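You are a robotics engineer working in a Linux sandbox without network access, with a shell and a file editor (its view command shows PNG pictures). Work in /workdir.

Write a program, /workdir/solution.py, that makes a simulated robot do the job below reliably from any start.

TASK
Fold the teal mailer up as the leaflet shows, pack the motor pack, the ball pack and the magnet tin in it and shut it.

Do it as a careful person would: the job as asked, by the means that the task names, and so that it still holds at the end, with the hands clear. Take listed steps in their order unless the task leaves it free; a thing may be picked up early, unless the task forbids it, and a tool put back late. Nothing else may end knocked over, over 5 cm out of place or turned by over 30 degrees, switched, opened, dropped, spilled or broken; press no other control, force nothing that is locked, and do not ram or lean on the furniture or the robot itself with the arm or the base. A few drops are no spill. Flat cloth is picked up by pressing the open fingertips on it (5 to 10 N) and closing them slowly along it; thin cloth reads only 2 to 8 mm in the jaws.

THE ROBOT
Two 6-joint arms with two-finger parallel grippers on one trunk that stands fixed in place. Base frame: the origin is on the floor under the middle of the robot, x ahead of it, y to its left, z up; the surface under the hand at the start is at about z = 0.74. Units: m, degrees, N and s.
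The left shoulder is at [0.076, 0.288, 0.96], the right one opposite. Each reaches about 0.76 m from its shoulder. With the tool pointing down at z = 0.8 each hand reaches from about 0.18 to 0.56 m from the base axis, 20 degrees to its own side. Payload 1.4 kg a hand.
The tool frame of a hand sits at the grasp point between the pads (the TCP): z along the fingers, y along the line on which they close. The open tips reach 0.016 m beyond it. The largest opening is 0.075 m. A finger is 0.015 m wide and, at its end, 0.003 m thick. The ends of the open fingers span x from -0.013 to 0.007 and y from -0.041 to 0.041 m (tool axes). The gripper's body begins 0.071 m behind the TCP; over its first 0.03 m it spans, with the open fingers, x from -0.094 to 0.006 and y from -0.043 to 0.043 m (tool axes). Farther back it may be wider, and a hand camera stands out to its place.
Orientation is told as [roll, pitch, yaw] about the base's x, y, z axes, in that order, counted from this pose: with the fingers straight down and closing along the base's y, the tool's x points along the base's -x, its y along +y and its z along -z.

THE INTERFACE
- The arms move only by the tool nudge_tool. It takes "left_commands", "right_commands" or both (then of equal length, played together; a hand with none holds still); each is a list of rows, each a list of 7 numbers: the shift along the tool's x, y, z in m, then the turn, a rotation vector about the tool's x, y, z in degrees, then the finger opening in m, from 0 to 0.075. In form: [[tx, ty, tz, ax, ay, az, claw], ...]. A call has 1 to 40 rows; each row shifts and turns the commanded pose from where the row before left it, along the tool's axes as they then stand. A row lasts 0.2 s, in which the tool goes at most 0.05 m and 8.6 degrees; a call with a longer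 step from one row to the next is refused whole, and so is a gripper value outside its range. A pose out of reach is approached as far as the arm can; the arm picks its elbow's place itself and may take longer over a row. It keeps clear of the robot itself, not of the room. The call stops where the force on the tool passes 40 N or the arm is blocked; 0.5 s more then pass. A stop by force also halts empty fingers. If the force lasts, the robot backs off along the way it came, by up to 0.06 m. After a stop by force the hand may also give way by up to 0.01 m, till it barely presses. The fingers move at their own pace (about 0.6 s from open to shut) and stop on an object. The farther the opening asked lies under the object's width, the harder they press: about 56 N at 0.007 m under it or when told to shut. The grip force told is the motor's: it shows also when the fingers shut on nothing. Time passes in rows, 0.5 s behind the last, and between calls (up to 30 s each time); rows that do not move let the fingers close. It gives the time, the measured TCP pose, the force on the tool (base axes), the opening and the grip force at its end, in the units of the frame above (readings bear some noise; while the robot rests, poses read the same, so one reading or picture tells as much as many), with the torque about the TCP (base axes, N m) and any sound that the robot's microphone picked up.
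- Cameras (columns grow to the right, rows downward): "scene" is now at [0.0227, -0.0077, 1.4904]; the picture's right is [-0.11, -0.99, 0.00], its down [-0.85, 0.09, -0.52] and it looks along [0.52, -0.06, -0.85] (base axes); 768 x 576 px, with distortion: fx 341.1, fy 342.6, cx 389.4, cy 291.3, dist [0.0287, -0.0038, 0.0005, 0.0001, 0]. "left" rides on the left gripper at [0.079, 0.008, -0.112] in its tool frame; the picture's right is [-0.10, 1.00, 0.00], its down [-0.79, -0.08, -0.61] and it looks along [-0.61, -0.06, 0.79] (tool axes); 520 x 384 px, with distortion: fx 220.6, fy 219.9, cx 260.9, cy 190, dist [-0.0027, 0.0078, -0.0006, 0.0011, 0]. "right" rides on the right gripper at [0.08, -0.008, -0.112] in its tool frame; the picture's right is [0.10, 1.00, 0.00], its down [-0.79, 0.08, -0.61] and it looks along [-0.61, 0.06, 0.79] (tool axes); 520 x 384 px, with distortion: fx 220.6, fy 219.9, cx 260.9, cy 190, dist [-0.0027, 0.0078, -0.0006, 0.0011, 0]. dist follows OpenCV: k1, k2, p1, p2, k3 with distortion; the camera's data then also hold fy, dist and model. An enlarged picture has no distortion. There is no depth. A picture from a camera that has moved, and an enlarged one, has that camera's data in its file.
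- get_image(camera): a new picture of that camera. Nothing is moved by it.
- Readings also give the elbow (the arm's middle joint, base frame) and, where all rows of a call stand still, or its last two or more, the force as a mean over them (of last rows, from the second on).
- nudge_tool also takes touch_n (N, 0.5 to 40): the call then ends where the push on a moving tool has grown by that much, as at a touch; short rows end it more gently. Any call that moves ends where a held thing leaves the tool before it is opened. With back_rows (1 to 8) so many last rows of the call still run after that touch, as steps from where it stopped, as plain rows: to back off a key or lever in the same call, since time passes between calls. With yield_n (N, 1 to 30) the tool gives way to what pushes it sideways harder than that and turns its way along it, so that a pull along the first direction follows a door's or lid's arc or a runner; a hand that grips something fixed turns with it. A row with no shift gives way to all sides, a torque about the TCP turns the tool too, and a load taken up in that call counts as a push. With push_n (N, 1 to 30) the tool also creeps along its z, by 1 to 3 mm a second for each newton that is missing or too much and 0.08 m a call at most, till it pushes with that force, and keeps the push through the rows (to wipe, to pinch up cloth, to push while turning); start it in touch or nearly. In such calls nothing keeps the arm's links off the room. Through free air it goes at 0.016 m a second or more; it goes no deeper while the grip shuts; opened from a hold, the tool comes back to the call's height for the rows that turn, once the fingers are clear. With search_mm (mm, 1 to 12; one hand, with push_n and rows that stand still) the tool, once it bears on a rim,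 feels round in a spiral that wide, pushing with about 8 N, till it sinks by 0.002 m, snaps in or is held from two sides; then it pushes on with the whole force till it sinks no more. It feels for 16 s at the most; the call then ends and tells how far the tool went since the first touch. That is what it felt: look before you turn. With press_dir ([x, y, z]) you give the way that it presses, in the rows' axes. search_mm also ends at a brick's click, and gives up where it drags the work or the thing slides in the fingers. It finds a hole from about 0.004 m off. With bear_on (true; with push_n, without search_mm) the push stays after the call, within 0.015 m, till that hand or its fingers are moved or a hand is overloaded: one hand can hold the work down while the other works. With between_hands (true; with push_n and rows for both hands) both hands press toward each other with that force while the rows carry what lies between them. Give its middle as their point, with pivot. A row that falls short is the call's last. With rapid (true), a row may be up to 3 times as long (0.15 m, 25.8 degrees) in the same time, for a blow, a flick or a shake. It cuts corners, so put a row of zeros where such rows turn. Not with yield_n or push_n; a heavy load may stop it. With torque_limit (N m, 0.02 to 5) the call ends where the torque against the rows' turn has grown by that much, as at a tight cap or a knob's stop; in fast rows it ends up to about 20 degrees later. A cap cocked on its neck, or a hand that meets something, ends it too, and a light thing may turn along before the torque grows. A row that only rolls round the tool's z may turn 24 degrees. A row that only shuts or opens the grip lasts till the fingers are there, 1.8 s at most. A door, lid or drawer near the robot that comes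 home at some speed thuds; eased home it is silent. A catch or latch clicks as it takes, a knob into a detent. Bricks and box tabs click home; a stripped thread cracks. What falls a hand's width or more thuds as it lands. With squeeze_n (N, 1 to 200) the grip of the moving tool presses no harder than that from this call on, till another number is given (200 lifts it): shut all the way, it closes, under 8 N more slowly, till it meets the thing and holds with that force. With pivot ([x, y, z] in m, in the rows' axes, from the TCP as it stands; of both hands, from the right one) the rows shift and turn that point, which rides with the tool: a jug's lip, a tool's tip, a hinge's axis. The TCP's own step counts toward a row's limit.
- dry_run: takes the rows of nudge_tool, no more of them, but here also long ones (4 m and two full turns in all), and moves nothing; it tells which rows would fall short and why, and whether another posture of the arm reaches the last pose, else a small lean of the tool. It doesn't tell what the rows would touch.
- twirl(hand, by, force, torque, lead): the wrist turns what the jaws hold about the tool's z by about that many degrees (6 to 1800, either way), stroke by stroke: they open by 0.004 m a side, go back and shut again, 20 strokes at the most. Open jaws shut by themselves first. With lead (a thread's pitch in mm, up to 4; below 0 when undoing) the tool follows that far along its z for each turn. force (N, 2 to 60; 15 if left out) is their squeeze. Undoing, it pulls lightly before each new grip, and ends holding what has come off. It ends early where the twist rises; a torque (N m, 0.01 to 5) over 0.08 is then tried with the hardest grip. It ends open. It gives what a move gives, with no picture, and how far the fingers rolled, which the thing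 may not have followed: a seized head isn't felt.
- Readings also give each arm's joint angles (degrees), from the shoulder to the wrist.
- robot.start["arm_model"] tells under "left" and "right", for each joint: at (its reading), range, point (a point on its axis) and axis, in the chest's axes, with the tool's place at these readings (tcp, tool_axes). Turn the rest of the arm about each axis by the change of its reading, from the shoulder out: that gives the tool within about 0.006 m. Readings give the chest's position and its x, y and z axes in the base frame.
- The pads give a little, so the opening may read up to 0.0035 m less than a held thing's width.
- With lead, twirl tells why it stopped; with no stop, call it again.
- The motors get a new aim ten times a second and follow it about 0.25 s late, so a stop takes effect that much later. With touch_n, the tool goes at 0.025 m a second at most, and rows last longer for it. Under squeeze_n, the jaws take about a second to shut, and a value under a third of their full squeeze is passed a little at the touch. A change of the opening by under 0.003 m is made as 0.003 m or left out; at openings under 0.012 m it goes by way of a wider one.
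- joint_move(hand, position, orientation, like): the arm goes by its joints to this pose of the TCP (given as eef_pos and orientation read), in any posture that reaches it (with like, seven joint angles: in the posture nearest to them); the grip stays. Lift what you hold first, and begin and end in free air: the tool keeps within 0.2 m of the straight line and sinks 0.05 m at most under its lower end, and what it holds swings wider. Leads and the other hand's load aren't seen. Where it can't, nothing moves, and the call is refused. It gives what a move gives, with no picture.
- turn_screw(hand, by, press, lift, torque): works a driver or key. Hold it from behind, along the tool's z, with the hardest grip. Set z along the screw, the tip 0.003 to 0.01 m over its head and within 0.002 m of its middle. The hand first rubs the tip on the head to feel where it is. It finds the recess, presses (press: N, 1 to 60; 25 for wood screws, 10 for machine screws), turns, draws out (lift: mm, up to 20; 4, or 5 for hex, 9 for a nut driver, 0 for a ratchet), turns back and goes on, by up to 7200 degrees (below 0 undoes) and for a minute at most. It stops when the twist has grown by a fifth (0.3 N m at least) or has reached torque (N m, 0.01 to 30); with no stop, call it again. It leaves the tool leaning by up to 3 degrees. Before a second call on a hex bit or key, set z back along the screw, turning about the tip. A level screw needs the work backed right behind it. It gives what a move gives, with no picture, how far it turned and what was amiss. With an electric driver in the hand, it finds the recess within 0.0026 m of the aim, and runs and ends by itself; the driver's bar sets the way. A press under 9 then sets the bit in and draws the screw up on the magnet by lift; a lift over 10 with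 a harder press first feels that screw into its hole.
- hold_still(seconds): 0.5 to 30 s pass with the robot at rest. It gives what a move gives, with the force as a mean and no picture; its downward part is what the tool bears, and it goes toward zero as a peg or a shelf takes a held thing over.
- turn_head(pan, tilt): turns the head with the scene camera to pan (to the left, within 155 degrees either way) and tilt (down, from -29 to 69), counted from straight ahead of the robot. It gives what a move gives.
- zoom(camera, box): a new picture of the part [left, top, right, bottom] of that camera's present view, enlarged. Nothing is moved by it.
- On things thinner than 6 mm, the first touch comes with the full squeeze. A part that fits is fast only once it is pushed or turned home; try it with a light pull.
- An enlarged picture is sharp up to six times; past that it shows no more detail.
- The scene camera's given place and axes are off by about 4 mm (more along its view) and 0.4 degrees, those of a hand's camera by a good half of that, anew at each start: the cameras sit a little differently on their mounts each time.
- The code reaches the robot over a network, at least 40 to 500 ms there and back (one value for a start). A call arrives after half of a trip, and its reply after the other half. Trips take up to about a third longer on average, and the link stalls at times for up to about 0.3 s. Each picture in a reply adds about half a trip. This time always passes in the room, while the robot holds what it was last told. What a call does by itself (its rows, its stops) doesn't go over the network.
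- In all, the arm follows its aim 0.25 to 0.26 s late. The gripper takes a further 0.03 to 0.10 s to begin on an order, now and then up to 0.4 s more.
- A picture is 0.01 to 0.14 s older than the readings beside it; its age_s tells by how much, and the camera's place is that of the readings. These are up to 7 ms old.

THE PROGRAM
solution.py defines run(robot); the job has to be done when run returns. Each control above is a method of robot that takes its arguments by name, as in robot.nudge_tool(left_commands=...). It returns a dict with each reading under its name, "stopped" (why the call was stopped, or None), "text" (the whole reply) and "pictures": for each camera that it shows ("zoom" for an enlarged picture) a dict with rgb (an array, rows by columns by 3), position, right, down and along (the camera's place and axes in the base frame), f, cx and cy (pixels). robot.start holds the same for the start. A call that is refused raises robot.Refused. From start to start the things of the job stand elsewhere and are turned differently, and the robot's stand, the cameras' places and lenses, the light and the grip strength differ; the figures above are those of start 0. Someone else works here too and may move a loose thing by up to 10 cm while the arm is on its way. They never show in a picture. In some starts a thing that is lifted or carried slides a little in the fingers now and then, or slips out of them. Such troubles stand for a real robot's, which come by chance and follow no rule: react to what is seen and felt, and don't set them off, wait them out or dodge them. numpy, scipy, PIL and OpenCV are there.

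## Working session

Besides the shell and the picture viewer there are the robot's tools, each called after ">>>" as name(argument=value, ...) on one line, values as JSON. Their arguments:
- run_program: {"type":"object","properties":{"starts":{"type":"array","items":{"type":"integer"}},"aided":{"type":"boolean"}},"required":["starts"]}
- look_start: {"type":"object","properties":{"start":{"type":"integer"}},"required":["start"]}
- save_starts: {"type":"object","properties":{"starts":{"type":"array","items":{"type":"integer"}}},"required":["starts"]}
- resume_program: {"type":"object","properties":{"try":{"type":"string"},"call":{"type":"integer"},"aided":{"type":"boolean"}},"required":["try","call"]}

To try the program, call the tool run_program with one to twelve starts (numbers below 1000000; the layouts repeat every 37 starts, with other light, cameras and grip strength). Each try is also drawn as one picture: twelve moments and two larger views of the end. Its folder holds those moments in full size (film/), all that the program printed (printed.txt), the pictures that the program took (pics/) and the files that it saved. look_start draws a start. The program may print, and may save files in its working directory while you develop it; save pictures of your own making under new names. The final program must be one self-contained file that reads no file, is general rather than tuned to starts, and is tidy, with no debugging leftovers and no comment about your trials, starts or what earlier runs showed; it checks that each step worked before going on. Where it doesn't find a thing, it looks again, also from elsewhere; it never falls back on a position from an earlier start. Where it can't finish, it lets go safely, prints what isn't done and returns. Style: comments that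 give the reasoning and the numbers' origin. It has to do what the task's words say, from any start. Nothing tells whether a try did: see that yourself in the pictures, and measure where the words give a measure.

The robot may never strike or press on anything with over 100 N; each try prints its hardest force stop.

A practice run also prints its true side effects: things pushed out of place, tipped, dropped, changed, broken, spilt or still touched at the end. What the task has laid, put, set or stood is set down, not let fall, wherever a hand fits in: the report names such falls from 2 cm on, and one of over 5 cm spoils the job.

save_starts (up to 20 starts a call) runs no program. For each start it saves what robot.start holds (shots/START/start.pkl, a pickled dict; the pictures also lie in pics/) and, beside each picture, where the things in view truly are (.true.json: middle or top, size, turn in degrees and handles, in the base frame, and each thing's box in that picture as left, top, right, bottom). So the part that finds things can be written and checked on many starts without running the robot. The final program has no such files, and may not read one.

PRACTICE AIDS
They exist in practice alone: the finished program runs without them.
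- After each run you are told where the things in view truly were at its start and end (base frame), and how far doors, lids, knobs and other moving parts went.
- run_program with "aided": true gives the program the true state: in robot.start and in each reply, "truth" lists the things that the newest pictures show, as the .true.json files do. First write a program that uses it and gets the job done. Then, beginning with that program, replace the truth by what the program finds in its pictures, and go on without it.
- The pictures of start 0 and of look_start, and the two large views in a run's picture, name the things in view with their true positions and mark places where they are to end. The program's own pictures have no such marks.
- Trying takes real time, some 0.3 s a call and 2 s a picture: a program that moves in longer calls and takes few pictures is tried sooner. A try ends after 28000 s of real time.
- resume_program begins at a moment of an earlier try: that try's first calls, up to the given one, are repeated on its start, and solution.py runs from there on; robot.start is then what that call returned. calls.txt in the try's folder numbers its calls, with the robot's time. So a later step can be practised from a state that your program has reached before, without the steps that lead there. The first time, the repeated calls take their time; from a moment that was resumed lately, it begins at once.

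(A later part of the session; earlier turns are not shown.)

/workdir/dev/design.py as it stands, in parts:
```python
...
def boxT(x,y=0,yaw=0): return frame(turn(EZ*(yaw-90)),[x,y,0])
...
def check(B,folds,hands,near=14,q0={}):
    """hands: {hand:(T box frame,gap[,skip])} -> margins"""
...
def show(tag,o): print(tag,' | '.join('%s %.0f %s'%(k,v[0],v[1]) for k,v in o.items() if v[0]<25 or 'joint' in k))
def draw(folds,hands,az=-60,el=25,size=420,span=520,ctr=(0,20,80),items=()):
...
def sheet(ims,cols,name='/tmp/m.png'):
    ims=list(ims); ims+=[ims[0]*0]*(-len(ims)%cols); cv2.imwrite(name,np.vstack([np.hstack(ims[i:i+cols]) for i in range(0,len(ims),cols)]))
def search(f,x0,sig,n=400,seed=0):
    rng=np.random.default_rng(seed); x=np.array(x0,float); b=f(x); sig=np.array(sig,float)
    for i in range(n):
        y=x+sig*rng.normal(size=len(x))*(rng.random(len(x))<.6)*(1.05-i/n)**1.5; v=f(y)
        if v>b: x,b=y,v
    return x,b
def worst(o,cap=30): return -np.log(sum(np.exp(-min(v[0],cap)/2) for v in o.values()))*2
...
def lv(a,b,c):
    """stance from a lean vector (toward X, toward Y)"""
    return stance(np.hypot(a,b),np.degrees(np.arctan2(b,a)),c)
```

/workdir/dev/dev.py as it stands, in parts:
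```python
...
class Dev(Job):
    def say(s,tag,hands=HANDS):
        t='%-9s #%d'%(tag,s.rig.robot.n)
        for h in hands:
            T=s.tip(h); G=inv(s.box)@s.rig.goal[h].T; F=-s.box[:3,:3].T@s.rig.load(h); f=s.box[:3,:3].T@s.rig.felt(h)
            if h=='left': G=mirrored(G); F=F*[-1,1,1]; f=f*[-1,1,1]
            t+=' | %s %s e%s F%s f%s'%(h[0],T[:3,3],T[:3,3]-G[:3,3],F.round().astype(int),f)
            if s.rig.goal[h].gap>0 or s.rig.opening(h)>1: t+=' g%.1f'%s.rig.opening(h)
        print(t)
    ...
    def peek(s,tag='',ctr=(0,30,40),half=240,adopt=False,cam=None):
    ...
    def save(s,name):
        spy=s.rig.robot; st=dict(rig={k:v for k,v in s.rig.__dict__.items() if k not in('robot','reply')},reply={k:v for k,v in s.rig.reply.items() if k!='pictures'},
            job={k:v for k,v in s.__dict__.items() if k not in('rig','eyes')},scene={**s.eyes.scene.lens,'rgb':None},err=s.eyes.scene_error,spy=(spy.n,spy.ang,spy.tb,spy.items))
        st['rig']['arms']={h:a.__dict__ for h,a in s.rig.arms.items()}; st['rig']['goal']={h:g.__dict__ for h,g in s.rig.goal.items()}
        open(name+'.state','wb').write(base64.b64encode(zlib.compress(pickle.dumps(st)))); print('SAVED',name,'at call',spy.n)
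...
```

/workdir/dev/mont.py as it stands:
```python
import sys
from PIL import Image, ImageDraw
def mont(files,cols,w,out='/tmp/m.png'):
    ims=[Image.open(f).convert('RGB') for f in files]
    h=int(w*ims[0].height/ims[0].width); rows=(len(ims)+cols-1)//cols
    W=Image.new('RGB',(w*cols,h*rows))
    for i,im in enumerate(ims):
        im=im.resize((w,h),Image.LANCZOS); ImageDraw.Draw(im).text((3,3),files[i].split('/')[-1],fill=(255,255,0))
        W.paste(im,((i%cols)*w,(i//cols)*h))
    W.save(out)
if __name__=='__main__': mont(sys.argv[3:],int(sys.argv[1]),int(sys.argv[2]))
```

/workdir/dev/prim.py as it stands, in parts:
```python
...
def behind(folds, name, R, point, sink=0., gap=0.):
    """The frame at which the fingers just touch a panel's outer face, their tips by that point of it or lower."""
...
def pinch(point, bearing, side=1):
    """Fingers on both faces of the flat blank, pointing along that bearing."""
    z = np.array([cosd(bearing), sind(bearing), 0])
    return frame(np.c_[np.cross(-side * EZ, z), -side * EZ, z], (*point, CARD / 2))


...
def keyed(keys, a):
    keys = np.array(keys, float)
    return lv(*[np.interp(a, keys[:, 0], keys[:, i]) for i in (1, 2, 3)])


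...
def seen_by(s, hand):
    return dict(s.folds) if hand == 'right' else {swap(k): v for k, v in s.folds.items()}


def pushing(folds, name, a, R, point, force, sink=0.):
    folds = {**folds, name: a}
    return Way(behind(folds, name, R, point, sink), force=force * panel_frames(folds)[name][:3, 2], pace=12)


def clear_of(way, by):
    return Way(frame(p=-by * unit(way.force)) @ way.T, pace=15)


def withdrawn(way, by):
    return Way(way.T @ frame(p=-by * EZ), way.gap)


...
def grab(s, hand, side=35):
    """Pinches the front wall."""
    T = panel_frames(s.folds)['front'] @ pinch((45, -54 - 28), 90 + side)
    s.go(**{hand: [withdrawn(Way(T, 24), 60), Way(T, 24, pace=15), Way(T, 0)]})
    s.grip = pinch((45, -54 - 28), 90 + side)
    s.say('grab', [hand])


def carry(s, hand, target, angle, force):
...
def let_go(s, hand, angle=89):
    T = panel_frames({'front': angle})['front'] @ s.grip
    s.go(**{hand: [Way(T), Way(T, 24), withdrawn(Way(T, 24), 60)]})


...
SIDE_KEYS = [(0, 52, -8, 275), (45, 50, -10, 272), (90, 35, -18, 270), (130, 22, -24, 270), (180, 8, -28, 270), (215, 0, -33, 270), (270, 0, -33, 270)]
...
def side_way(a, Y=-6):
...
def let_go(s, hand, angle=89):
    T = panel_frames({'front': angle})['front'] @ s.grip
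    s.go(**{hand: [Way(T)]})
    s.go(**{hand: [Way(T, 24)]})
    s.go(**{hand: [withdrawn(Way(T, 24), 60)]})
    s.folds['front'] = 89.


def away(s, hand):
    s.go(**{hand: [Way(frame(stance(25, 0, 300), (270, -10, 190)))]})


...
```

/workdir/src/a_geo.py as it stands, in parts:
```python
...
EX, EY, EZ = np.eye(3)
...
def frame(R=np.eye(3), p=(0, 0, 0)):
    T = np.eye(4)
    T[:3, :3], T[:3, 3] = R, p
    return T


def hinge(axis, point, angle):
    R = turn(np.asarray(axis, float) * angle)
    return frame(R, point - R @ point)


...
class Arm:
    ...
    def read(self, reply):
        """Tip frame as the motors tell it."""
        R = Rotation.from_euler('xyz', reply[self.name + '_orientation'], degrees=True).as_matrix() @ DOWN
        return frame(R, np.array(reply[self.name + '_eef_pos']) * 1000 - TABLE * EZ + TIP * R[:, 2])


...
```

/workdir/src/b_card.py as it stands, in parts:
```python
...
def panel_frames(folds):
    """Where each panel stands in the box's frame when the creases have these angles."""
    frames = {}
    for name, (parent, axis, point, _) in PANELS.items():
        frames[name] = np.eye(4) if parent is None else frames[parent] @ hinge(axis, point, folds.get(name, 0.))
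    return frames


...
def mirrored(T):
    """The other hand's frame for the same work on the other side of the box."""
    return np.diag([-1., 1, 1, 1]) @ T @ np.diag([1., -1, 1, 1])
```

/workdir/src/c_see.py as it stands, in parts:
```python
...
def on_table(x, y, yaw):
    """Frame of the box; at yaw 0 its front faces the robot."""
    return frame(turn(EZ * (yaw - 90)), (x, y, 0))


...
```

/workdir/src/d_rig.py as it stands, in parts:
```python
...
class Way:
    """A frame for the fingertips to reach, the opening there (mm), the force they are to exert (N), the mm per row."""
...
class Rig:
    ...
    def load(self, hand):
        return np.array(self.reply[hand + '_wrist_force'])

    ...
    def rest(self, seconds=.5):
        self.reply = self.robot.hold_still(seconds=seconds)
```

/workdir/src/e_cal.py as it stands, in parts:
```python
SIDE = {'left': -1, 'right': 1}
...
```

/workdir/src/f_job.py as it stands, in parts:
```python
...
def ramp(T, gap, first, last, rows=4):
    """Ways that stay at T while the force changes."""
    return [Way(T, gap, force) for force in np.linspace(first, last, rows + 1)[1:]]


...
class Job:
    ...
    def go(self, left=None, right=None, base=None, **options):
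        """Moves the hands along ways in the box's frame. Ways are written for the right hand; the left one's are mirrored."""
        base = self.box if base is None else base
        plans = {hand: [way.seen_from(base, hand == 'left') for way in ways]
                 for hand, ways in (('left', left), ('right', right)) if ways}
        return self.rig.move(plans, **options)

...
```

View /workdir/start0/pics/000_scene.png

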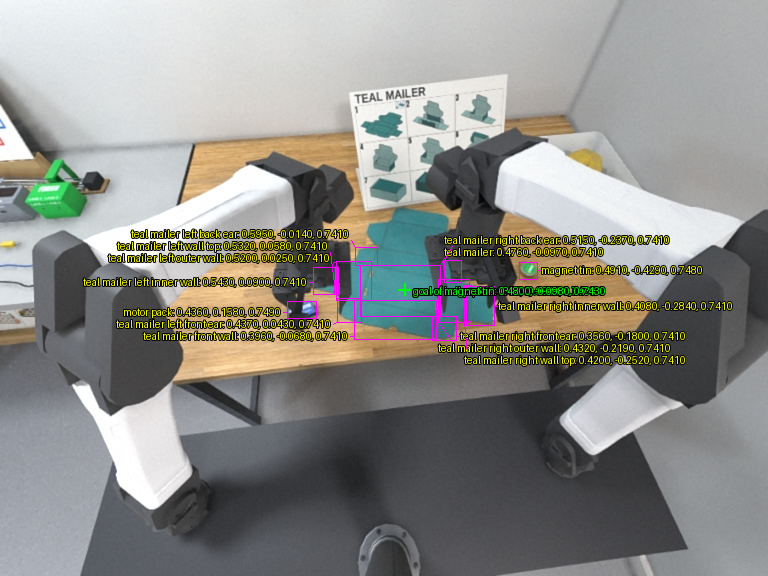

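```bash
cd /workdir && ls runs/054_start19 runs/054_start19/pics runs/054_start19/film; cat runs/054_start19/printed.txt | tail -30
```

```text
runs/054_start19:
calls.txt
film
film.png
pics
printed.txt
side.state
solution.py

runs/054_start19/film:
00_284s.png
01_284s.png
02_284s.png
03_300s.png
04_300s.png
05_300s.png
06_300s.png
07_300s.png
08_300s.png
09_312s.png
10_312s.png
11_312s.png

runs/054_start19/pics:
171_zoom.json
171_zoom.png
174_zoom.json
174_zoom.png
177_zoom.json
177_zoom.png
179_zoom.json
179_zoom.png
181_zoom.json
181_zoom.png
183_zoom.json
183_zoom.png
185_zoom.json
185_zoom.png
186_right.json
186_right.png
188_zoom.json
188_zoom.png
191_zoom.json
191_zoom.png
shut      #136 | r [94.4 -3.3 19.9] e[-0.4  2.7  1.9] F[ 2 -4  0] f[-1.1  0.1 -1.4] g8.4
  ~ box d=[0. 1. 1.] tilt 0 F 90 B 84 LFE -15 LBE -26 RFE 90 RBE 90 RW 1 RO 90 RT 68 RI 112
S20       #138 | r [94.1 -3.7 19.7] e[-0.7  2.3  1.7] F[-1  0 -1] f[-1.1  0.2 -1.1] g8.9
  ~ box d=[ 0.  1. -0.] tilt 0 F 90 B 84 LFE -15 LBE -26 RFE 90 RBE 90 RW 1 RO 90 RT 68 RI 112
S10       #140 | r [94.4 -3.6 19.5] e[-0.4  2.4  1.5] F[-1  1  0] f[-1.   0.2 -0.9] g8.9
  ~ box d=[ 0.  1. -0.] tilt 0 F 90 B 84 LFE -15 LBE -26 RFE 90 RBE 90 RW 1 RO 90 RT 68 RI 112
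   !! 142 heard: click, click
down      #142 | r [95.6 -4.4 11.7] e[0.8 1.6 1.7] F[ -2   3 -17] f[ -1.8   3.  -17.9] g9.2
  ~ box d=[ 0.  1. -0.] tilt 0 F 90 B 86 LFE -15 LBE -26 RFE 90 RBE 90 RW 1 RO 90 RT 80 RI 100
S6        #144 | r [95.6 -7.7 15.7] e[ 0.8 -1.7 -2.3] F[ 0 -1  2] f[ 0.1 -1.4  6.7] g9.2
  ~ box d=[ 2. -1. -1.] tilt 1 F 91 B 88 LFE -15 LBE -26 LO 1 RFE 90 RBE 90 RW 1 RO 90 RT 80 RI 100
down      #146 | r [96.6 -8.   9.4] e[ 1.8 -2.  -0.6] F[-1  3 -8] f[-1.1  2.4 -9.5] g9.2
  ~ box d=[ 2. -1. -1.] tilt 0 F 90 B 88 LFE -15 LBE -26 LO 1 RFE 90 RBE 90 RW 1 RO 90 RT 80 RI 100
  ~ box d=[ 2. -1. -1.] tilt 0 F 90 B 88 LFE -15 LBE -26 LO 1 RFE 90 RBE 90 RW 1 RO 90 RT 80 RI 100
  ~ box d=[ 2. -1. -1.] tilt 0 F 90 B 88 LFE -15 LBE -26 LO 1 RFE 90 RBE 90 RW 1 RO 90 RT 79 RI 100
  ~ box d=[ 2. -1. -1.] tilt 0 F 90 B 88 LID 1 LFE -15 LBE -26 LO 1 LI 0 RFE 90 RO 90 RT 79 RI 100
SAVED side at call 153
```

View /workdir/runs/054_start19/film/11_312s.png

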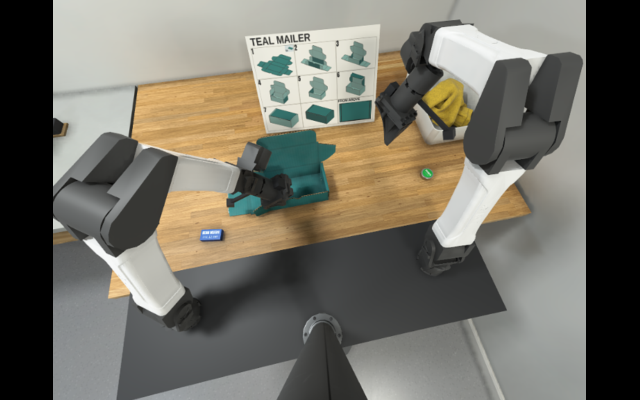

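View /workdir/runs/054_start19/pics/191_zoom.png

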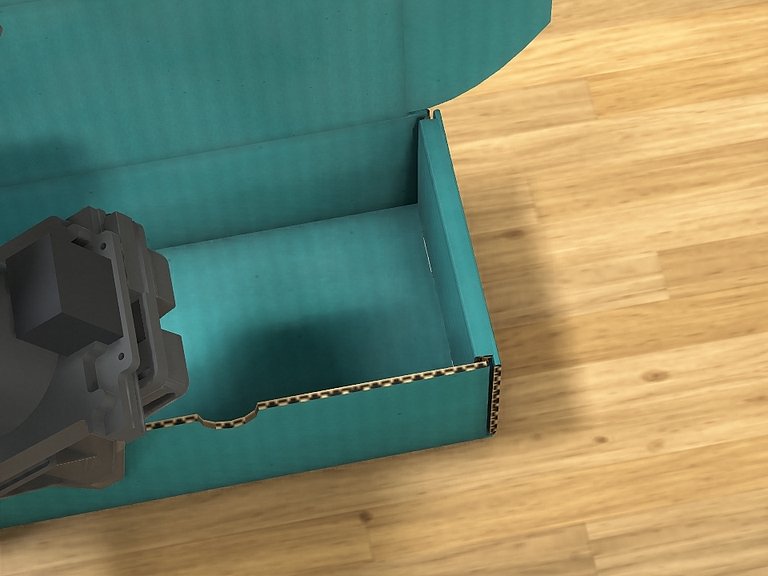

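```bash
cd /workdir && ls runs | head -60 | tr '\n' ' '; ls runs/00*/pics | head -40; python3 - <<'E'
import json
print(json.dumps(json.load(open('/workdir/shots/19/'+[f for f in __import__('os').listdir('/workdir/shots/19') if f.endswith('true.json')][0])))[:200]) if any(f.endswith('true.json') for f in __import__('os').listdir('/workdir/shots/19')) else print(__import__('os').listdir('/workdir/shots/19'))
E
```

```text
002_start0 003_start0 004_start0 005_start0 006_start19 007_start19 008_start19 009_start19 010_start19 011_start19 012_start16 013_start16 014_start19 015_start16 016_start16 017_start19 018_start19 019_start16 019_start4 020_start16 021_start4 022_start4 023_start4 024_start4 025_start4 026_start4 027_start4 028_start4 029_start4 030_start4 031_start4 032_start4 033_start19 034_start19 035_start19 036_start19 037_start19 038_start19 039_start19 040_start19 041_start19 042_start19 043_start19 044_start19 045_start19 046_start19 047_start19 048_start19 049_start19 050_start19 051_start19 052_start19 053_start19 054_start19 runs/002_start0/pics:
000_left.json
000_left.png
000_right.json
000_right.png
000_scene.json
000_scene.png
003_scene.json
003_scene.png
004_zoom.json
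004_zoom.png
005_zoom.json
005_zoom.png
006_zoom.json
006_zoom.png
007_zoom.json
007_zoom.png
008_zoom.json
008_zoom.png
009_zoom.json
009_zoom.png

runs/003_start0/pics:
000_left.json
000_left.png
000_right.json
000_right.png
000_scene.json
000_scene.png
003_scene.json
003_scene.png
006_zoom.json
006_zoom.png
008_zoom.json
008_zoom.png
011_zoom.json
011_zoom.png
015_zoom.json
015_zoom.png
018_zoom.json
['start.pkl', 'pics']
```

```bash
cd /workdir && python3 dev/mont.py 3 400 runs/002_start0/pics/00[4-9]_zoom.png; ls shots/19/pics; python3 -c "
import json
for t in json.load(open('/workdir/shots/19/pics/000_scene.true.json')) if isinstance(json.load(open('/workdir/shots/19/pics/000_scene.true.json')),list) else json.load(open('/workdir/shots/19/pics/000_scene.true.json')).values(): print(str(t)[:330])
" | grep -v "mailer [lrfb]" | head -20
```

```text
000_left.json
000_left.png
000_left.true.json
000_right.json
000_right.png
000_right.true.json
000_scene.json
000_scene.png
000_scene.true.json
0.0
[{'name': 'teal mailer', 'centre': [0.336, -0.001, 0.741], 'size': [0.196, 0.108, 0.003], 'yaw': -78.0, 'tilt': 0, 'foot_top_z': [0.74, 0.743], 'box': [309, 259, 404, 330]}, {'name': 'motor pack', 'centre': [0.279, 0.287, 0.749], 'size': [0.062, 0.034, 0.018], 'yaw': -99.0, 'tilt': 0, 'foot_top_z': [0.74, 0.758], 'box': [211, 33
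```

View /tmp/m.png

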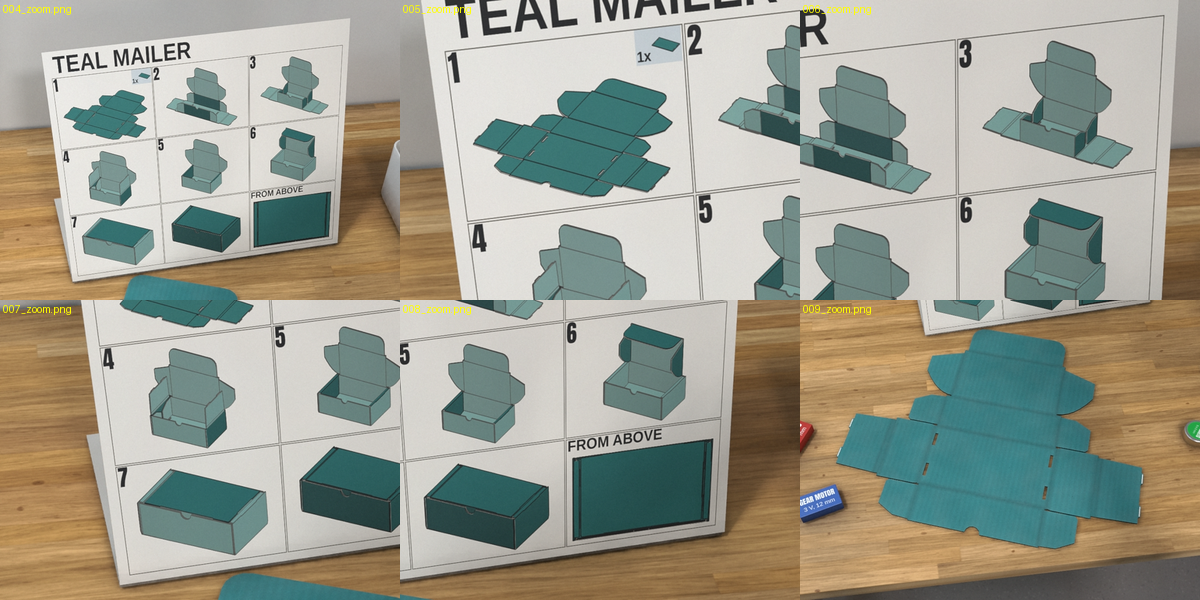

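```bash
cd /workdir && cat > /tmp/ear.py <<'E'
exec(open('/workdir/dev/design.py').read())
B=boxT(385)
H=mirrored(panel_frames({'front':90})['front']@pinch((45,-82),125))
base={'front':90,'back':91,'right front ear':-15,'right back ear':-28,'left front ear':-15,'left back ear':-28}
def ev(wall,a,x,folds,Z=72):
    name=f'right {wall} ear'; f={**folds,name:a}
    T=behind(f,name,lv(*x[:3]),(133,Z if wall=='back' else -Z))
    o=check(B,f,{'left':(H,2,('front',)),'right':(T,0,(name,))})
    return {k:v for k,v in o.items() if k[0]!='l'},T
for wall,folds in (('front',base),('back',{**base,'right front ear':88})):
  for Z in (72,92):
    print(wall,Z)
    for c in (200,235,270,305,340):
        row=[]
        for a in (-20,40,90,146):
            x,b=search(lambda x:worst(ev(wall,a,[x[0],x[1],c],folds,Z)[0]),[40,-15],[12,12],n=45)
            row.append('%s %.0f'%(x.round().astype(int),b))
        print('  cam',c,' | '.join(row),flush=True)
E
time python3 /tmp/ear.py
```

```text
front 72
  cam 200 [15  3] 27 | [11 -6] 26 | [19 -9] 24 | [27  7] 14
  cam 235 [ 20 -10] 27 | [ 16 -15] 27 | [ 32 -24] 25 | [46 -4] 12
  cam 270 [31 -2] 27 | [ 33 -19] 24 | [ 40 -31] 20 | [ 33 -21] 7
  cam 305 [35 -7] 26 | [ 25 -18] 25 | [ 38 -29] 21 | [ 43 -17] 1
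  cam 340 [38 -7] 26 | [32 -7] 25 | [ 40 -16] 23 | [42  0] 7
front 92
  cam 200 [27  6] 27 | [ 40 -15] 27 | [38 -7] 27 | [26  1] 17
  cam 235 [38 -7] 27 | [ 40 -15] 27 | [ 46 -14] 27 | [50 -9] 11
  cam 270 [38 -7] 27 | [ 42 -19] 27 | [ 45 -32] 22 | [ 42 -19] 8
  cam 305 [38 -7] 27 | [ 32 -23] 27 | [ 44 -30] 23 | [ 33 -20] 6
  cam 340 [38 -7] 27 | [ 40 -15] 27 | [ 46 -16] 27 | [32 -3] 11
back 72
  cam 200 [ 39 -28] 11 | [ 32 -11] 19 | [ 36 -11] 14 | [ 42 -19] 3
  cam 235 [ 37 -13] 25 | [ 32 -26] 24 | [ 47 -10] 16 | [ 44 -33] 2
  cam 270 [28  9] 26 | [ 44 -18] 22 | [21  3] -0 | [21  3] -0
  cam 305 [45 11] 25 | [ 44 -32] 6 | [21  3] -0 | [21  3] -0
  cam 340 [23 19] 12 | [ 36 -38] 14 | [ 43 -24] 10 | [23  3] -0
back 92
  cam 200 [ 41 -20] 27 | [ 40 -18] 27 | [ 46 -10] 15 | [ 33 -32] 12
  cam 235 [42  2] 27 | [ 42 -32] 27 | [52 -9] 17 | [ 40 -15] -0
  cam 270 [35  9] 26 | [ 50 -36] 26 | [ 40 -15] -0 | [ 40 -15] -0
  cam 305 [46 11] 26 | [ 35 -46] 15 | [ 40 -15] -0 | [ 40 -15] -0
  cam 340 [48 13] 24 | [ 38 -39] 23 | [ 42 -24] 15 | [ 37 -30] 12
real	0m24.142s
user	0m24.176s
sys	0m0.051s
```

```bash
cd /workdir && cat > /tmp/ear.py <<'E'
exec(open('/workdir/dev/design.py').read())
B=boxT(385)
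H=mirrored(panel_frames({'front':90})['front']@pinch((45,-82),125))
base={'front':90,'back':91,'right front ear':-15,'right back ear':-28,'left front ear':-15,'left back ear':-28}
def ev(wall,a,x,folds,Z=86):
    name=f'right {wall} ear'; f={**folds,name:a}
    T=behind(f,name,lv(*x[:3]),(133,Z if wall=='back' else -Z))
    o=check(B,f,{'left':(H,2,('front',)),'right':(T,0,(name,))})
    return {k:v for k,v in o.items() if k[0]!='l'},T,f
ims=[]
for wall,folds in (('front',base),('back',{**base,'right front ear':88})):
    for x0 in ([27,5,200],[50,-10,240],[35,0,340],[40,-30,200],[55,-28,258]):
        x,b=search(lambda x:worst(ev(wall,148,x,folds)[0]),x0,[8,8,12],n=120)
        o,T,f=ev(wall,148,x,folds); show('%s %s %.0f'%(wall,x.round(),b),o)
        ims.append(draw(f,{'left':(H,2),'right':(T,0)},az=-80,el=50,size=300))
sheet(ims,5)
E
time python3 /tmp/ear.py
```

```text
front [ 34.   9. 191.] 18 r joint 22 J6 [ 16  38 116  24  55  96] | r card 18 right wing [ -27   43 -104]
front [ 54.  -3. 237.] 13 r joint 24 J5 [ 12  41 126  -8  39  56] | r card 13 right wing [-61  43 -87] | r table 17 
front [ 33.   9. 369.] 19 r joint 42 J5 [ 28  32 112  27  57 -69] | r card 19 right wing [   6  -43 -104]
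front [ 33.   9. 191.] 18 r joint 22 J6 [ 17  38 116  25  56  96] | r card 18 front [  0 -14 -44]
front [ 68. -13. 257.] 12 r joint 15 J5 [ 11  47 135 -46  30  49] | r card 13 front [  6  -9 -32] | r table 22 
back [ 27.   5. 200.] -0 r joint 30 J6 [ 17  44 100  33  63  88] | r card 0 lid [  0  18 -56]
back [ 30. -10. 224.] -0 r joint 50 J5 [ 18  37 115   9  65  68] | r card 0 right wing [-29  14 -44]
back [ 35.   0. 340.] -0 r joint 43 J5 [ 24  36 105  22  58 -42] | r card 0 lid [-87   0 -64]
back [ 22. -31. 196.] 11 r joint 16 J6 [ 25  29 138 -25  83 102] | r card 11 right wing [-61  43 -87] | arms 19 fing-cam
back [ 64. -34. 250.] 8 r joint 16 J4 [ 11  53 136 -72  43  61] | r card 8 right front ear [  6   0 -44] | r table 19 
real	0m9.534s
user	0m9.627s
sys	0m0.090s
```

View /tmp/m.png

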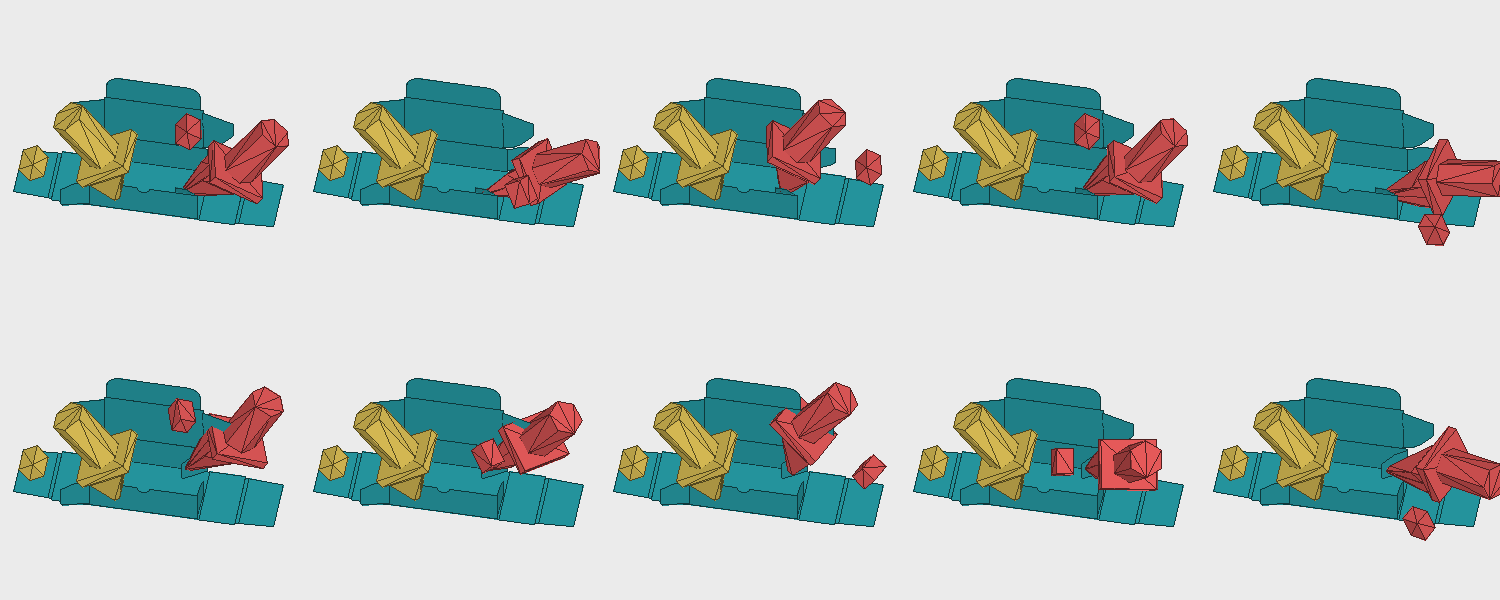

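```bash
cd /workdir && cat > /tmp/ear.py <<'E'
exec(open('/workdir/dev/design.py').read())
B=boxT(385)
H=mirrored(panel_frames({'front':90})['front']@pinch((45,-82),125))
base={'front':90,'back':91,'right front ear':-15,'right back ear':-28,'left front ear':-15,'left back ear':-28}
def ev(wall,a,x,folds,Z=86):
    name=f'right {wall} ear'; f={**folds,name:a}
    T=behind(f,name,lv(*x[:3]),(133,Z if wall=='back' else -Z))
    o=check(B,f,{'left':(H,2,('front',)),'right':(T,0,(name,))})
    return {k:v for k,v in o.items() if k[0]!='l'},T,f
for wall,folds,x0 in (('back',base,[40,-32,345]),('front',{**base,'right back ear':88},[33,9,365]),('back',{**base,'right front ear':88},[40,-32,345]),('front',base,[33,9,365])):
    x=np.array(x0,float)
    for a in (148,120,90,45,0,-28):
        xp=x.copy()
        x,b=search(lambda x:worst(ev(wall,a,x,folds)[0],22)-(np.linalg.norm(x-xp)*.08 if a<148 else 0),x,[8,8,12],n=110)
        o,T,f=ev(wall,a,x,folds); show('%s %d %s %.0f'%(wall,a,x.round(),b),o)
E
time python3 /tmp/ear.py
```

```text
back 148 [ 36. -26. 352.] 17 r joint 41 J3 [ 31  26 134 -23  74 -45] | r card 18 right wing [  6 -43 -87] | arms 23 fing-fing
back 120 [ 34. -24. 352.] 19 r joint 39 J3 [ 30  24 136 -19  73 -46] | r card 22 right front ear [  6  43 -87]
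back 90 [ 34. -24. 352.] 19 r joint 36 J3 [ 26  22 139 -19  71 -49]
back 45 [ 46. -27. 354.] 18 r joint 32 J3 [ 15  26 143 -32  56 -55] | r card 22 right wing [-69 -43 -87]
back 0 [ 52. -25. 348.] 6 r joint 31 J5 [  9  32 134 -29  46 -50] | r card 7 right wing [-54   0 -52] | r table 11 
back -28 [ 53.   2. 333.] 16 r joint 22 J5 [  7  50  89  34  37 -52] | r card 22 right wing [-44  43 -87]
front 148 [ 35.  10. 368.] 18 r joint 40 J5 [ 27  32 113  27  55 -68] | r card 19 right wing [   6  -43 -104]
front 120 [ 47.  -7. 359.] 15 r joint 35 J5 [ 22  24 134  -8  50 -56] | r card 18 right back ear [ -1  -6 -24]
front 90 [ 47. -13. 359.] 18 r joint 34 J3 [ 20  22 141 -16  51 -58] | r card 22 right back ear [-14  -5 -16]
front 45 [ 47. -13. 359.] 19 r joint 29 J3 [ 16  19 146 -15  49 -62]
front 0 [ 47. -13. 359.] 19 r joint 23 J3 [ 16  15 152 -18  49 -62]
front -28 [ 45.  -9. 358.] 18 r joint 22 J3 [ 20  12 153 -14  52 -58]
back 148 [ 31. -21. 397.] 16 r joint 29 J6 [ 34  26 134 -16  76 -89] | r card 17 right wing [  6 -43 -87] | arms 19 fing-body
back 120 [ 23. -14. 393.] 12 r joint 31 J6 [ 34  25 127   4  79 -87] | r card 13 right front ear [ -6   7 -28] | arms 19 fing-body
back 90 [ 34. -13. 361.] 10 r joint 46 J3 [ 24  24 129   0  65 -61] | r card 13 right front ear [-14   5 -16]
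back 45 [ 44. -22. 367.] 18 r joint 35 J3 [ 15  25 140 -23  56 -70] | r card 22 right wing [-52 -43 -87]
back 0 [ 61. -29. 399.] 16 r joint 23 J6 [  7  43 139 -54  39 -95] | r card 21 right wing [-47 -14 -44] | r table 22 
back -28 [ 61. -29. 399.] -0 r joint 27 J6 [ 12  46 128 -50  43 -91] | r card 0 right wing [-83 -23 -68] | r table 22 
front 148 [ 35.  10. 368.] 18 r joint 40 J5 [ 27  32 113  27  55 -68] | r card 19 right wing [   6  -43 -104]
front 120 [ 37.   1. 368.] 18 r joint 42 J5 [ 25  27 122  15  57 -68] | r card 22 right wing [  6 -43 -96]
front 90 [ 37.   1. 368.] 19 r joint 41 J5 [ 22  26 123  16  56 -71] | r card 24 right wing [-11 -43 -87]
front 45 [ 37.   1. 368.] 19 r joint 40 J5 [ 19  22 129  16  55 -75]
front 0 [ 37.   1. 368.] 19 r joint 39 J3 [ 20  18 136  13  55 -74]
front -28 [ 37.   1. 368.] 19 r joint 33 J3 [ 24  14 142   9  56 -69]
real	0m17.948s
user	0m18.064s
sys	0m0.055s
```

```bash
cd /workdir && cat >> dev/design.py <<'E'
import itertools
def dp(ev,angles,grids,smooth=.12,cap=20):
    """ev(a,x)->margins; best smooth chain of stances over the angles"""
    X=np.array(list(itertools.product(*grids)),float); D=np.linalg.norm((X[:,None]-X)*([1,1,.5]+[1]*9)[:X.shape[1]],axis=2)
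    C=np.array([[np.exp((cap-worst(ev(a,x),cap+6))/6) for x in X] for a in angles]); tot=C[0]; back=[]
    for c in C[1:]: M=tot[None]+smooth*D+smooth*D**2/30; back.append(M.argmin(1)); tot=M.min(1)+c
    i=[tot.argmin()]
    for b in back[::-1]: i.append(b[i[-1]])
    for a,j in zip(angles,i[::-1]): show('%s %s'%(a,X[j].astype(int)),ev(a,X[j]))
E
cat > /tmp/ear.py <<'E'
exec(open('/workdir/dev/design.py').read())
B=boxT(385)
H=mirrored(panel_frames({'front':90})['front']@pinch((45,-82),125))
base={'front':90,'back':91,'right front ear':-15,'right back ear':-28,'left front ear':-15,'left back ear':-28}
def ev(wall,a,x,folds,Z=80):
    name=f'right {wall} ear'; f={**folds,name:a}
    T=behind(f,name,lv(*x[:3]),(134,Z if wall=='back' else -Z))
    o=check(B,f,{'left':(H,2,('front',)),'right':(T,0,(name,))})
    o['r table']=(o['r table'][0]+5,'')
    return {k:v for k,v in o.items() if k[0]!='l'}
if sys.argv[1]=='a': dp(lambda a,x:ev('back',a,x,base),[-30,-10,10,30,60,90,120,148],[range(28,70,8),range(-40,21,10),range(270,400,20)],.05)
else: dp(lambda a,x:ev('back',a,x,{**base,'right front ear':88}),[-30,-10,10,30,60,90,120,148],[range(28,70,8),range(-40,21,10),range(270,400,20)],.05)
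E
python3 /tmp/ear.py a > /tmp/a.txt & python3 /tmp/ear.py b; wait; cat /tmp/a.txt
```

```text
-30 [ 52 -10 270] r joint 25 J5 [ 5 50 97 13 40 14] | r card 24 right wing [  6  43 -87]
-10 [ 52 -10 270] r joint 24 J5 [  3  48 102  12  39  12]
10 [ 52 -10 270] r joint 24 J5 [  3  46 107  10  39  11]
30 [ 52 -10 270] r joint 24 J5 [  3  44 112   7  39  12]
60 [ 52 -10 270] r joint 25 J5 [  5  41 117   1  40  15] | r card 24 right wing [-44  43 -87]
90 [ 60 -10 270] r joint 18 J5 [  7  44 121 -11  33  21] | r card 14 right front ear [  6   5 -16]
120 [ 52 -10 370] r joint 31 J5 [ 19  30 133 -17  46 -67] | r card 8 right front ear [ -6   9 -32] | r table 23 
148 [ 36 -20 390] r joint 36 J6 [ 31  28 135 -20  71 -82] | r card 11 right front ear [  0  15 -48] | arms 24 fing-fing
-30 [ 52 -10 290] r joint 25 J5 [ 6 48 98 13 40 -4] | r card 21 right wing [  6  43 -87]
-10 [ 52 -20 290] r joint 27 J5 [  5  41 115  -9  42   0]
10 [ 52 -20 290] r joint 27 J5 [  4  39 121 -12  42  -1]
30 [ 52 -20 290] r joint 27 J5 [  5  37 126 -15  42   0] | r card 24 right wing [-56  20 -60]
60 [ 44 -30 350] r joint 28 J3 [ 18  27 147 -40  61 -49] | r table 24 
90 [ 36 -20 370] r joint 36 J3 [ 25  23 139 -18  67 -67]
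120 [ 36 -20 370] r joint 39 J3 [ 29  25 136 -18  70 -64] | r card 20 right front ear [ -2  43 -87]
148 [ 36 -20 390] r joint 36 J6 [ 31  28 135 -20  71 -82] | r card 12 right wing [  6 -43 -87] | arms 24 fing-fing
```

```bash
cd /workdir && cat >> dev/prim.py <<'E'


EAR_KEYS = {'front': [(-28, 45, -9, 0), (90, 47, -13, 0), (120, 45, -5, 0), (148, 35, 10, 8)],
            'back': [(-30, 52, -10, -70), (0, 52, -20, -70), (30, 52, -20, -60), (60, 44, -28, -25), (90, 36, -22, -5), (148, 35, -25, -8)]}


def fold_ear(s, hand, wall, top=147):
    name, folds = f'right {wall} ear', seen_by(s, hand)
    point = (134, 80 if wall == 'back' else -80)
    way = lambda a, f: pushing(folds, name, a, keyed(EAR_KEYS[wall], a), point, f)
    start = clear_of(way(folds[name], 1), 10)
    s.go(**{hand: [withdrawn(start, 60), start]}); s.say('by', [hand])
    s.go(**{hand: [way(a, np.interp(a - folds[name], [0, 12, 146], [.5, 2.6, 2.2])) for a in np.linspace(folds[name], top, 22)]})
    s.say('ear', [hand]); s.rig.rest(9); s.peek()
    s.go(**{hand: [way(a, f) for a, f in zip(np.linspace(top, 75, 7), np.linspace(2, 0, 7))] + [withdrawn(way(75, 0), 70)]})


def prefold(s, hand):
    other = 'left' if hand == 'right' else 'right'
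    W, R = panel_frames({'front': 90})['front'] @ s.grip, keyed(SIDE_KEYS, 0)
    pivot = 100. if s.folds[other + ' outer'] > 60 else 229.
    s.go(**{other: [Way(W), Way(hinge(EY, np.array([pivot, 0, 0]), np.degrees(38 / (229 + pivot))) @ W, pace=5)], hand: [Way(frame(R, (250, -6, 90)))]})
    s.go(**{hand: [Way(frame(R, (245, -6, 8))), Way(frame(R, (213, -6, 4)), pace=12)]})
    s.go(**{other: [Way(W, pace=5)] + ramp(W, 0, 0 * EZ, -12 * EZ)})
    s.go(**{hand: [side_way(a) for a in np.r_[np.arange(22, 91, 8.5), np.arange(100, 181, 10), np.arange(187, 230, 7)]]})


def latch(s, hand):
    R = keyed(SIDE_KEYS, 270)
    w = lambda gap, z: Way(frame(R, (99.8 - gap / 2, -6, z)), gap, pace=6)
    shut = lambda z, F=0: Way(w(10, z).T, 0, (0, 0, F), pace=2)
    ctr = (70 * SIDE[hand], 0, 30)
    s.go(**{hand: [w(37, 30), w(33, 22), w(30, 18), w(26, 18)]})
    s.go(**{hand: [shut(18)]}); s.say('shut', [hand]); s.peek(half=120, ctr=ctr)
    s.go(**{hand: [shut(18)] * 5}, squeeze_n=10)
    s.go(**{hand: [shut(10, -10)]}, squeeze_n=10); s.say('down', [hand]); s.peek(half=120, ctr=ctr)
    s.go(**{hand: [Way(w(10, 14).T, 26)]}, squeeze_n=200)
    s.go(**{hand: [withdrawn(Way(w(10, 14).T, 26), 80)]})
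E
cat > dev/x13.py <<'E'
def main(s):
    let_go(s,'left'); away(s,'left'); s.peek(adopt=True)
    grab(s,'right'); carry(s,'right',on_table(385,0,0),90,12); s.peek(adopt=True)
    for wall in ('back','front'): fold_ear(s,'left',wall)
    s.peek(adopt=True); s.save('ears2')
    prefold(s,'left'); s.say('229'); s.peek(half=170)
    latch(s,'left'); away(s,'left'); let_go(s,'right'); away(s,'right'); s.peek(adopt=True)
    s.save('tray')
E
./mk x13 runs/054_start19/side.state && python3 dev/dry.py
```

```text
dry done
```

>>> resume_program(try="runs/054_start19", call=153, aided=true)

```text
start 19: the program ran to its end; ended at 400 s after 40 calls; force stops 0; side effects: none; picture: runs/055_start19/film.png
truly, at the start (base frame, m): teal mailer middle [0.336, -0.001, 0.741], turned -78.0 degrees; motor pack middle [0.279, 0.287, 0.749], turned -99.0 degrees; teal mailer inside top [0.34, 0.0, 0.743], turned -78.0 degrees; ball pack middle [0.417, 0.238, 0.748], turned 21.0 degrees; magnet tin middle [0.353, -0.45, 0.748], turned -162.0 degrees; teal mailer right outer wall middle [0.363, -0.128, 0.741], turned to -0.0 degrees (shut 90.0, open 0.0); teal mailer right front ear middle [0.278, -0.135, 0.741], turned to -0.0 degrees (shut 90.0, open 0.0); teal mailer right wall top middle [0.37, -0.162, 0.741], turned to 0.0 degrees (shut 90.0, open 0.0); teal mailer right inner wall middle [0.377, -0.196, 0.741], turned to 0.0 degrees (shut 90.0, open 0.0); teal mailer front wall middle [0.252, -0.019, 0.741], turned to 0.0 degrees (shut 90.0, open 0.0); teal mailer right back ear middle [0.443, -0.1, 0.741], turned to 0.0 degrees (shut 90.0, open 0.0); teal mailer back wall middle [0.419, 0.017, 0.741], turned to -0.0 degrees (shut 90.0,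 open 0.0); teal mailer left outer wall middle [0.308, 0.126, 0.741], turned to -0.0 degrees (shut 90.0, open 0.0); teal mailer left wall top middle [0.301, 0.16, 0.741], turned to 0.0 degrees (shut 90.0, open 0.0); teal mailer left inner wall middle [0.294, 0.194, 0.741], turned to 0.0 degrees (shut 90.0, open 0.0); teal mailer left front ear middle [0.229, 0.097, 0.741], turned to -0.0 degrees (shut 90.0, open 0.0)
truly, at the end (base frame, m): teal mailer middle [0.39, 0.009, 0.741], turned -91.0 degrees; motor pack middle [0.279, 0.287, 0.749], turned -99.0 degrees; teal mailer inside top [0.394, 0.009, 0.743], turned -91.0 degrees; ball pack middle [0.475, 0.248, 0.748], turned 29.0 degrees; magnet tin middle [0.353, -0.45, 0.748], turned -162.0 degrees; teal mailer left lid wing middle [0.426, 0.105, 0.858], turned to 66.1 degrees (shut 90.0, open 0.0); teal mailer right lid wing middle [0.443, -0.102, 0.857], turned to 1.2 degrees (shut 90.0, open 0.0); teal mailer left inner wall middle [0.393, 0.207, 0.751], turned to -1.1 degrees (shut 90.0, open 0.0); teal mailer left wall top middle [0.393, 0.174, 0.743], turned to 16.0 degrees (shut 90.0, open 0.0); teal mailer right wall top middle [0.388, -0.086, 0.805], turned to 79.1 degrees (shut 90.0, open 0.0); teal mailer left back ear middle [0.441, 0.127, 0.772], turned to 12.4 degrees (shut 90.0, open 0.0); teal mailer left outer wall middle [0.392, 0.139, 0.742], turned to 0.0 degrees (shut 90.0, open 0.0); teal mailer left front ear middle [0.361, 0.103, 0.771], turned to 95.1 degrees (shut 90.0, open 0.0); teal mailer right outer wall middle [0.388, -0.089, 0.773], turned to 89.7 degrees (shut 90.0, open 0.0); teal mailer right inner wall middle [0.388, -0.082, 0.775], turned to 100.2 degrees (shut 90.0, open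 0.0); teal mailer right back ear middle [0.419, -0.086, 0.772], turned to 89.5 degrees (shut 90.0, open 0.0)
truly, parts that move: teal mailer right outer wall turns from 90 (shut) to 0 (open) degrees: -0 at the start, -0 to 90.3 on the way, 89.7 at the end; teal mailer right front ear turns from 90 (shut) to 0 (open) degrees: -0 at the start, -0 to 89.9 on the way, 89.5 at the end; teal mailer right wall top turns from 90 (shut) to 0 (open) degrees: 0 at the start, 0 to 80.1 on the way, 79.1 at the end; teal mailer right inner wall turns from 90 (shut) to 0 (open) degrees: 0 at the start, 0 to 112.2 on the way, 100.2 at the end; teal mailer front wall turns from 90 (shut) to 0 (open) degrees: 0 at the start, 0 to 91.2 on the way, 90.8 at the end; teal mailer right back ear turns from 90 (shut) to 0 (open) degrees: 0 at the start, 0 to 89.9 on the way, 89.5 at the end; teal mailer back wall turns from 90 (shut) to 0 (open) degrees: -0 at the start, -0 to 89.1 on the way, 89.1 at the end; teal mailer left outer wall turns from 90 (shut) to 0 (open) degrees: -0 at the start, -0 to 3.2 on the way, 0 at the end
  ~ box d=[ 1. -1. -0.] tilt 0 LFE -15 LBE -26 LO 0 LI 0 RFE 90 RBE 90 RW 1 RO 90 RT 79 RI 100
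grab      #159 | r [ 43.7 -53.8  30.4] e[-1.3  0.1  0.9] F[ 0 -1  0] f[-0.8  0.1 -0.8] g2.7
carry     #162 | r [ 46.8 -54.9  27.5] e[ 1.8 -0.9 -2. ] F[  0  -1 -10] f[ -1.1  -0.2 -12.2] g3.0
  ~ box d=[ 0.9 -0.6  0.2] tilt 0 F 90 B 88 LID 0 LFE -15 LO 0 RFE 90 RBE 90 RW 1 RO 90 RT 79 RI 100
by        #164 | l [115.4 101.   25.4] e[-0.6  0.4 -0.7] F[ 0  4 -2] f[1.7 0.2 1.1]
ear       #165 | l [56.8 35.7 34.6] e[-8.1  6.1  6.3] F[-3  5 -4] f[ 2.6 -0.9  3.4]
  ~ box d=[ 6.1  4.9 -4. ] tilt 0 F 89 B 86 LFE -15 LBE 12 LW 121 RFE 90 RBE 90 RO 90 RT 79 RI 100
by        #169 | l [127.3 -80.8  26.9] e[-1.1 -0.2 -0.3] F[-2  2 -2] f[ 3.9 -0.4  6. ]
ear       #170 | l [ 67.  -34.9  27.8] e[ 0.6 -8.1 -0.1] F[-3  6 -1] f[-1.4 -0.1 -0.5]
  ~ box d=[ 6.1  3.9 -3. ] tilt 0 F 89 B 86 LFE 163 LBE 12 LW 76 RFE 90 RBE 90 RO 90 RT 79 RI 100
  ~ box d=[ 6.1  3.9 -3. ] tilt 0 F 89 B 88 LFE 97 LW 68 RFE 90 RBE 90 RO 90 RT 79 RI 100
SAVED ears2 at call 174
229       #178 | l [81.9 -6.  35.7] e[ 1.  -0.  -1.1] F[ 0  2 -5] f[-0.6 -0.3  0.5] g37.8 | r [ 50.2 -55.9  24.8] e[ 5.2 -1.9 -4.7] F[ 0 -1 -8] f[-0.4 -0.5 -8.6] g2.7
  ~ box d=[ 5.  -0.8 -1. ] tilt 0 F 90 B 88 LFE 97 LBE 12 LW 69 LT 16 LI -1 RFE 90 RBE 90 RO 90 RT 79 RI 100
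shut      #181 | l [91.3  9.9 29.2] e[-3.5 15.9 11.2] F[  5   7 -14] f[ -2.5   1.3 -13.1] g35.1
  ~ box d=[ 4.9  4.2 -1. ] tilt 0 F 89 B 82 LFE 97 LBE 12 LW 67 LO 1 LT 16 LI -1 RFE 90 RBE 90 RO 90 RT 79 RI 100
down      #184 | l [97.9 15.5 22.5] e[ 3.1 21.5 12.5] F[  0   9 -24] f[ -4.4  -1.5 -20.9] g36.7
  ~ box d=[ 4.9  4.2 -1. ] tilt 1 F 89 B 82 LFE 97 LBE 12 LW 56 LO 1 LT 16 LI -1 RFE 90 RBE 90 RO 90 RT 79 RI 100
   !! 187 stopped in row 3 (right hand): the held thing left the tool; the commanded pose is now the measured one
  ~ box d=[-9.1  2.7  1. ] tilt 0 LFE 95 LBE 12 LW 66 LT 16 LI -1 RFE 90 RBE 90 RW 1 RO 90 RT 79 RI 100
SAVED tray at call 193
```

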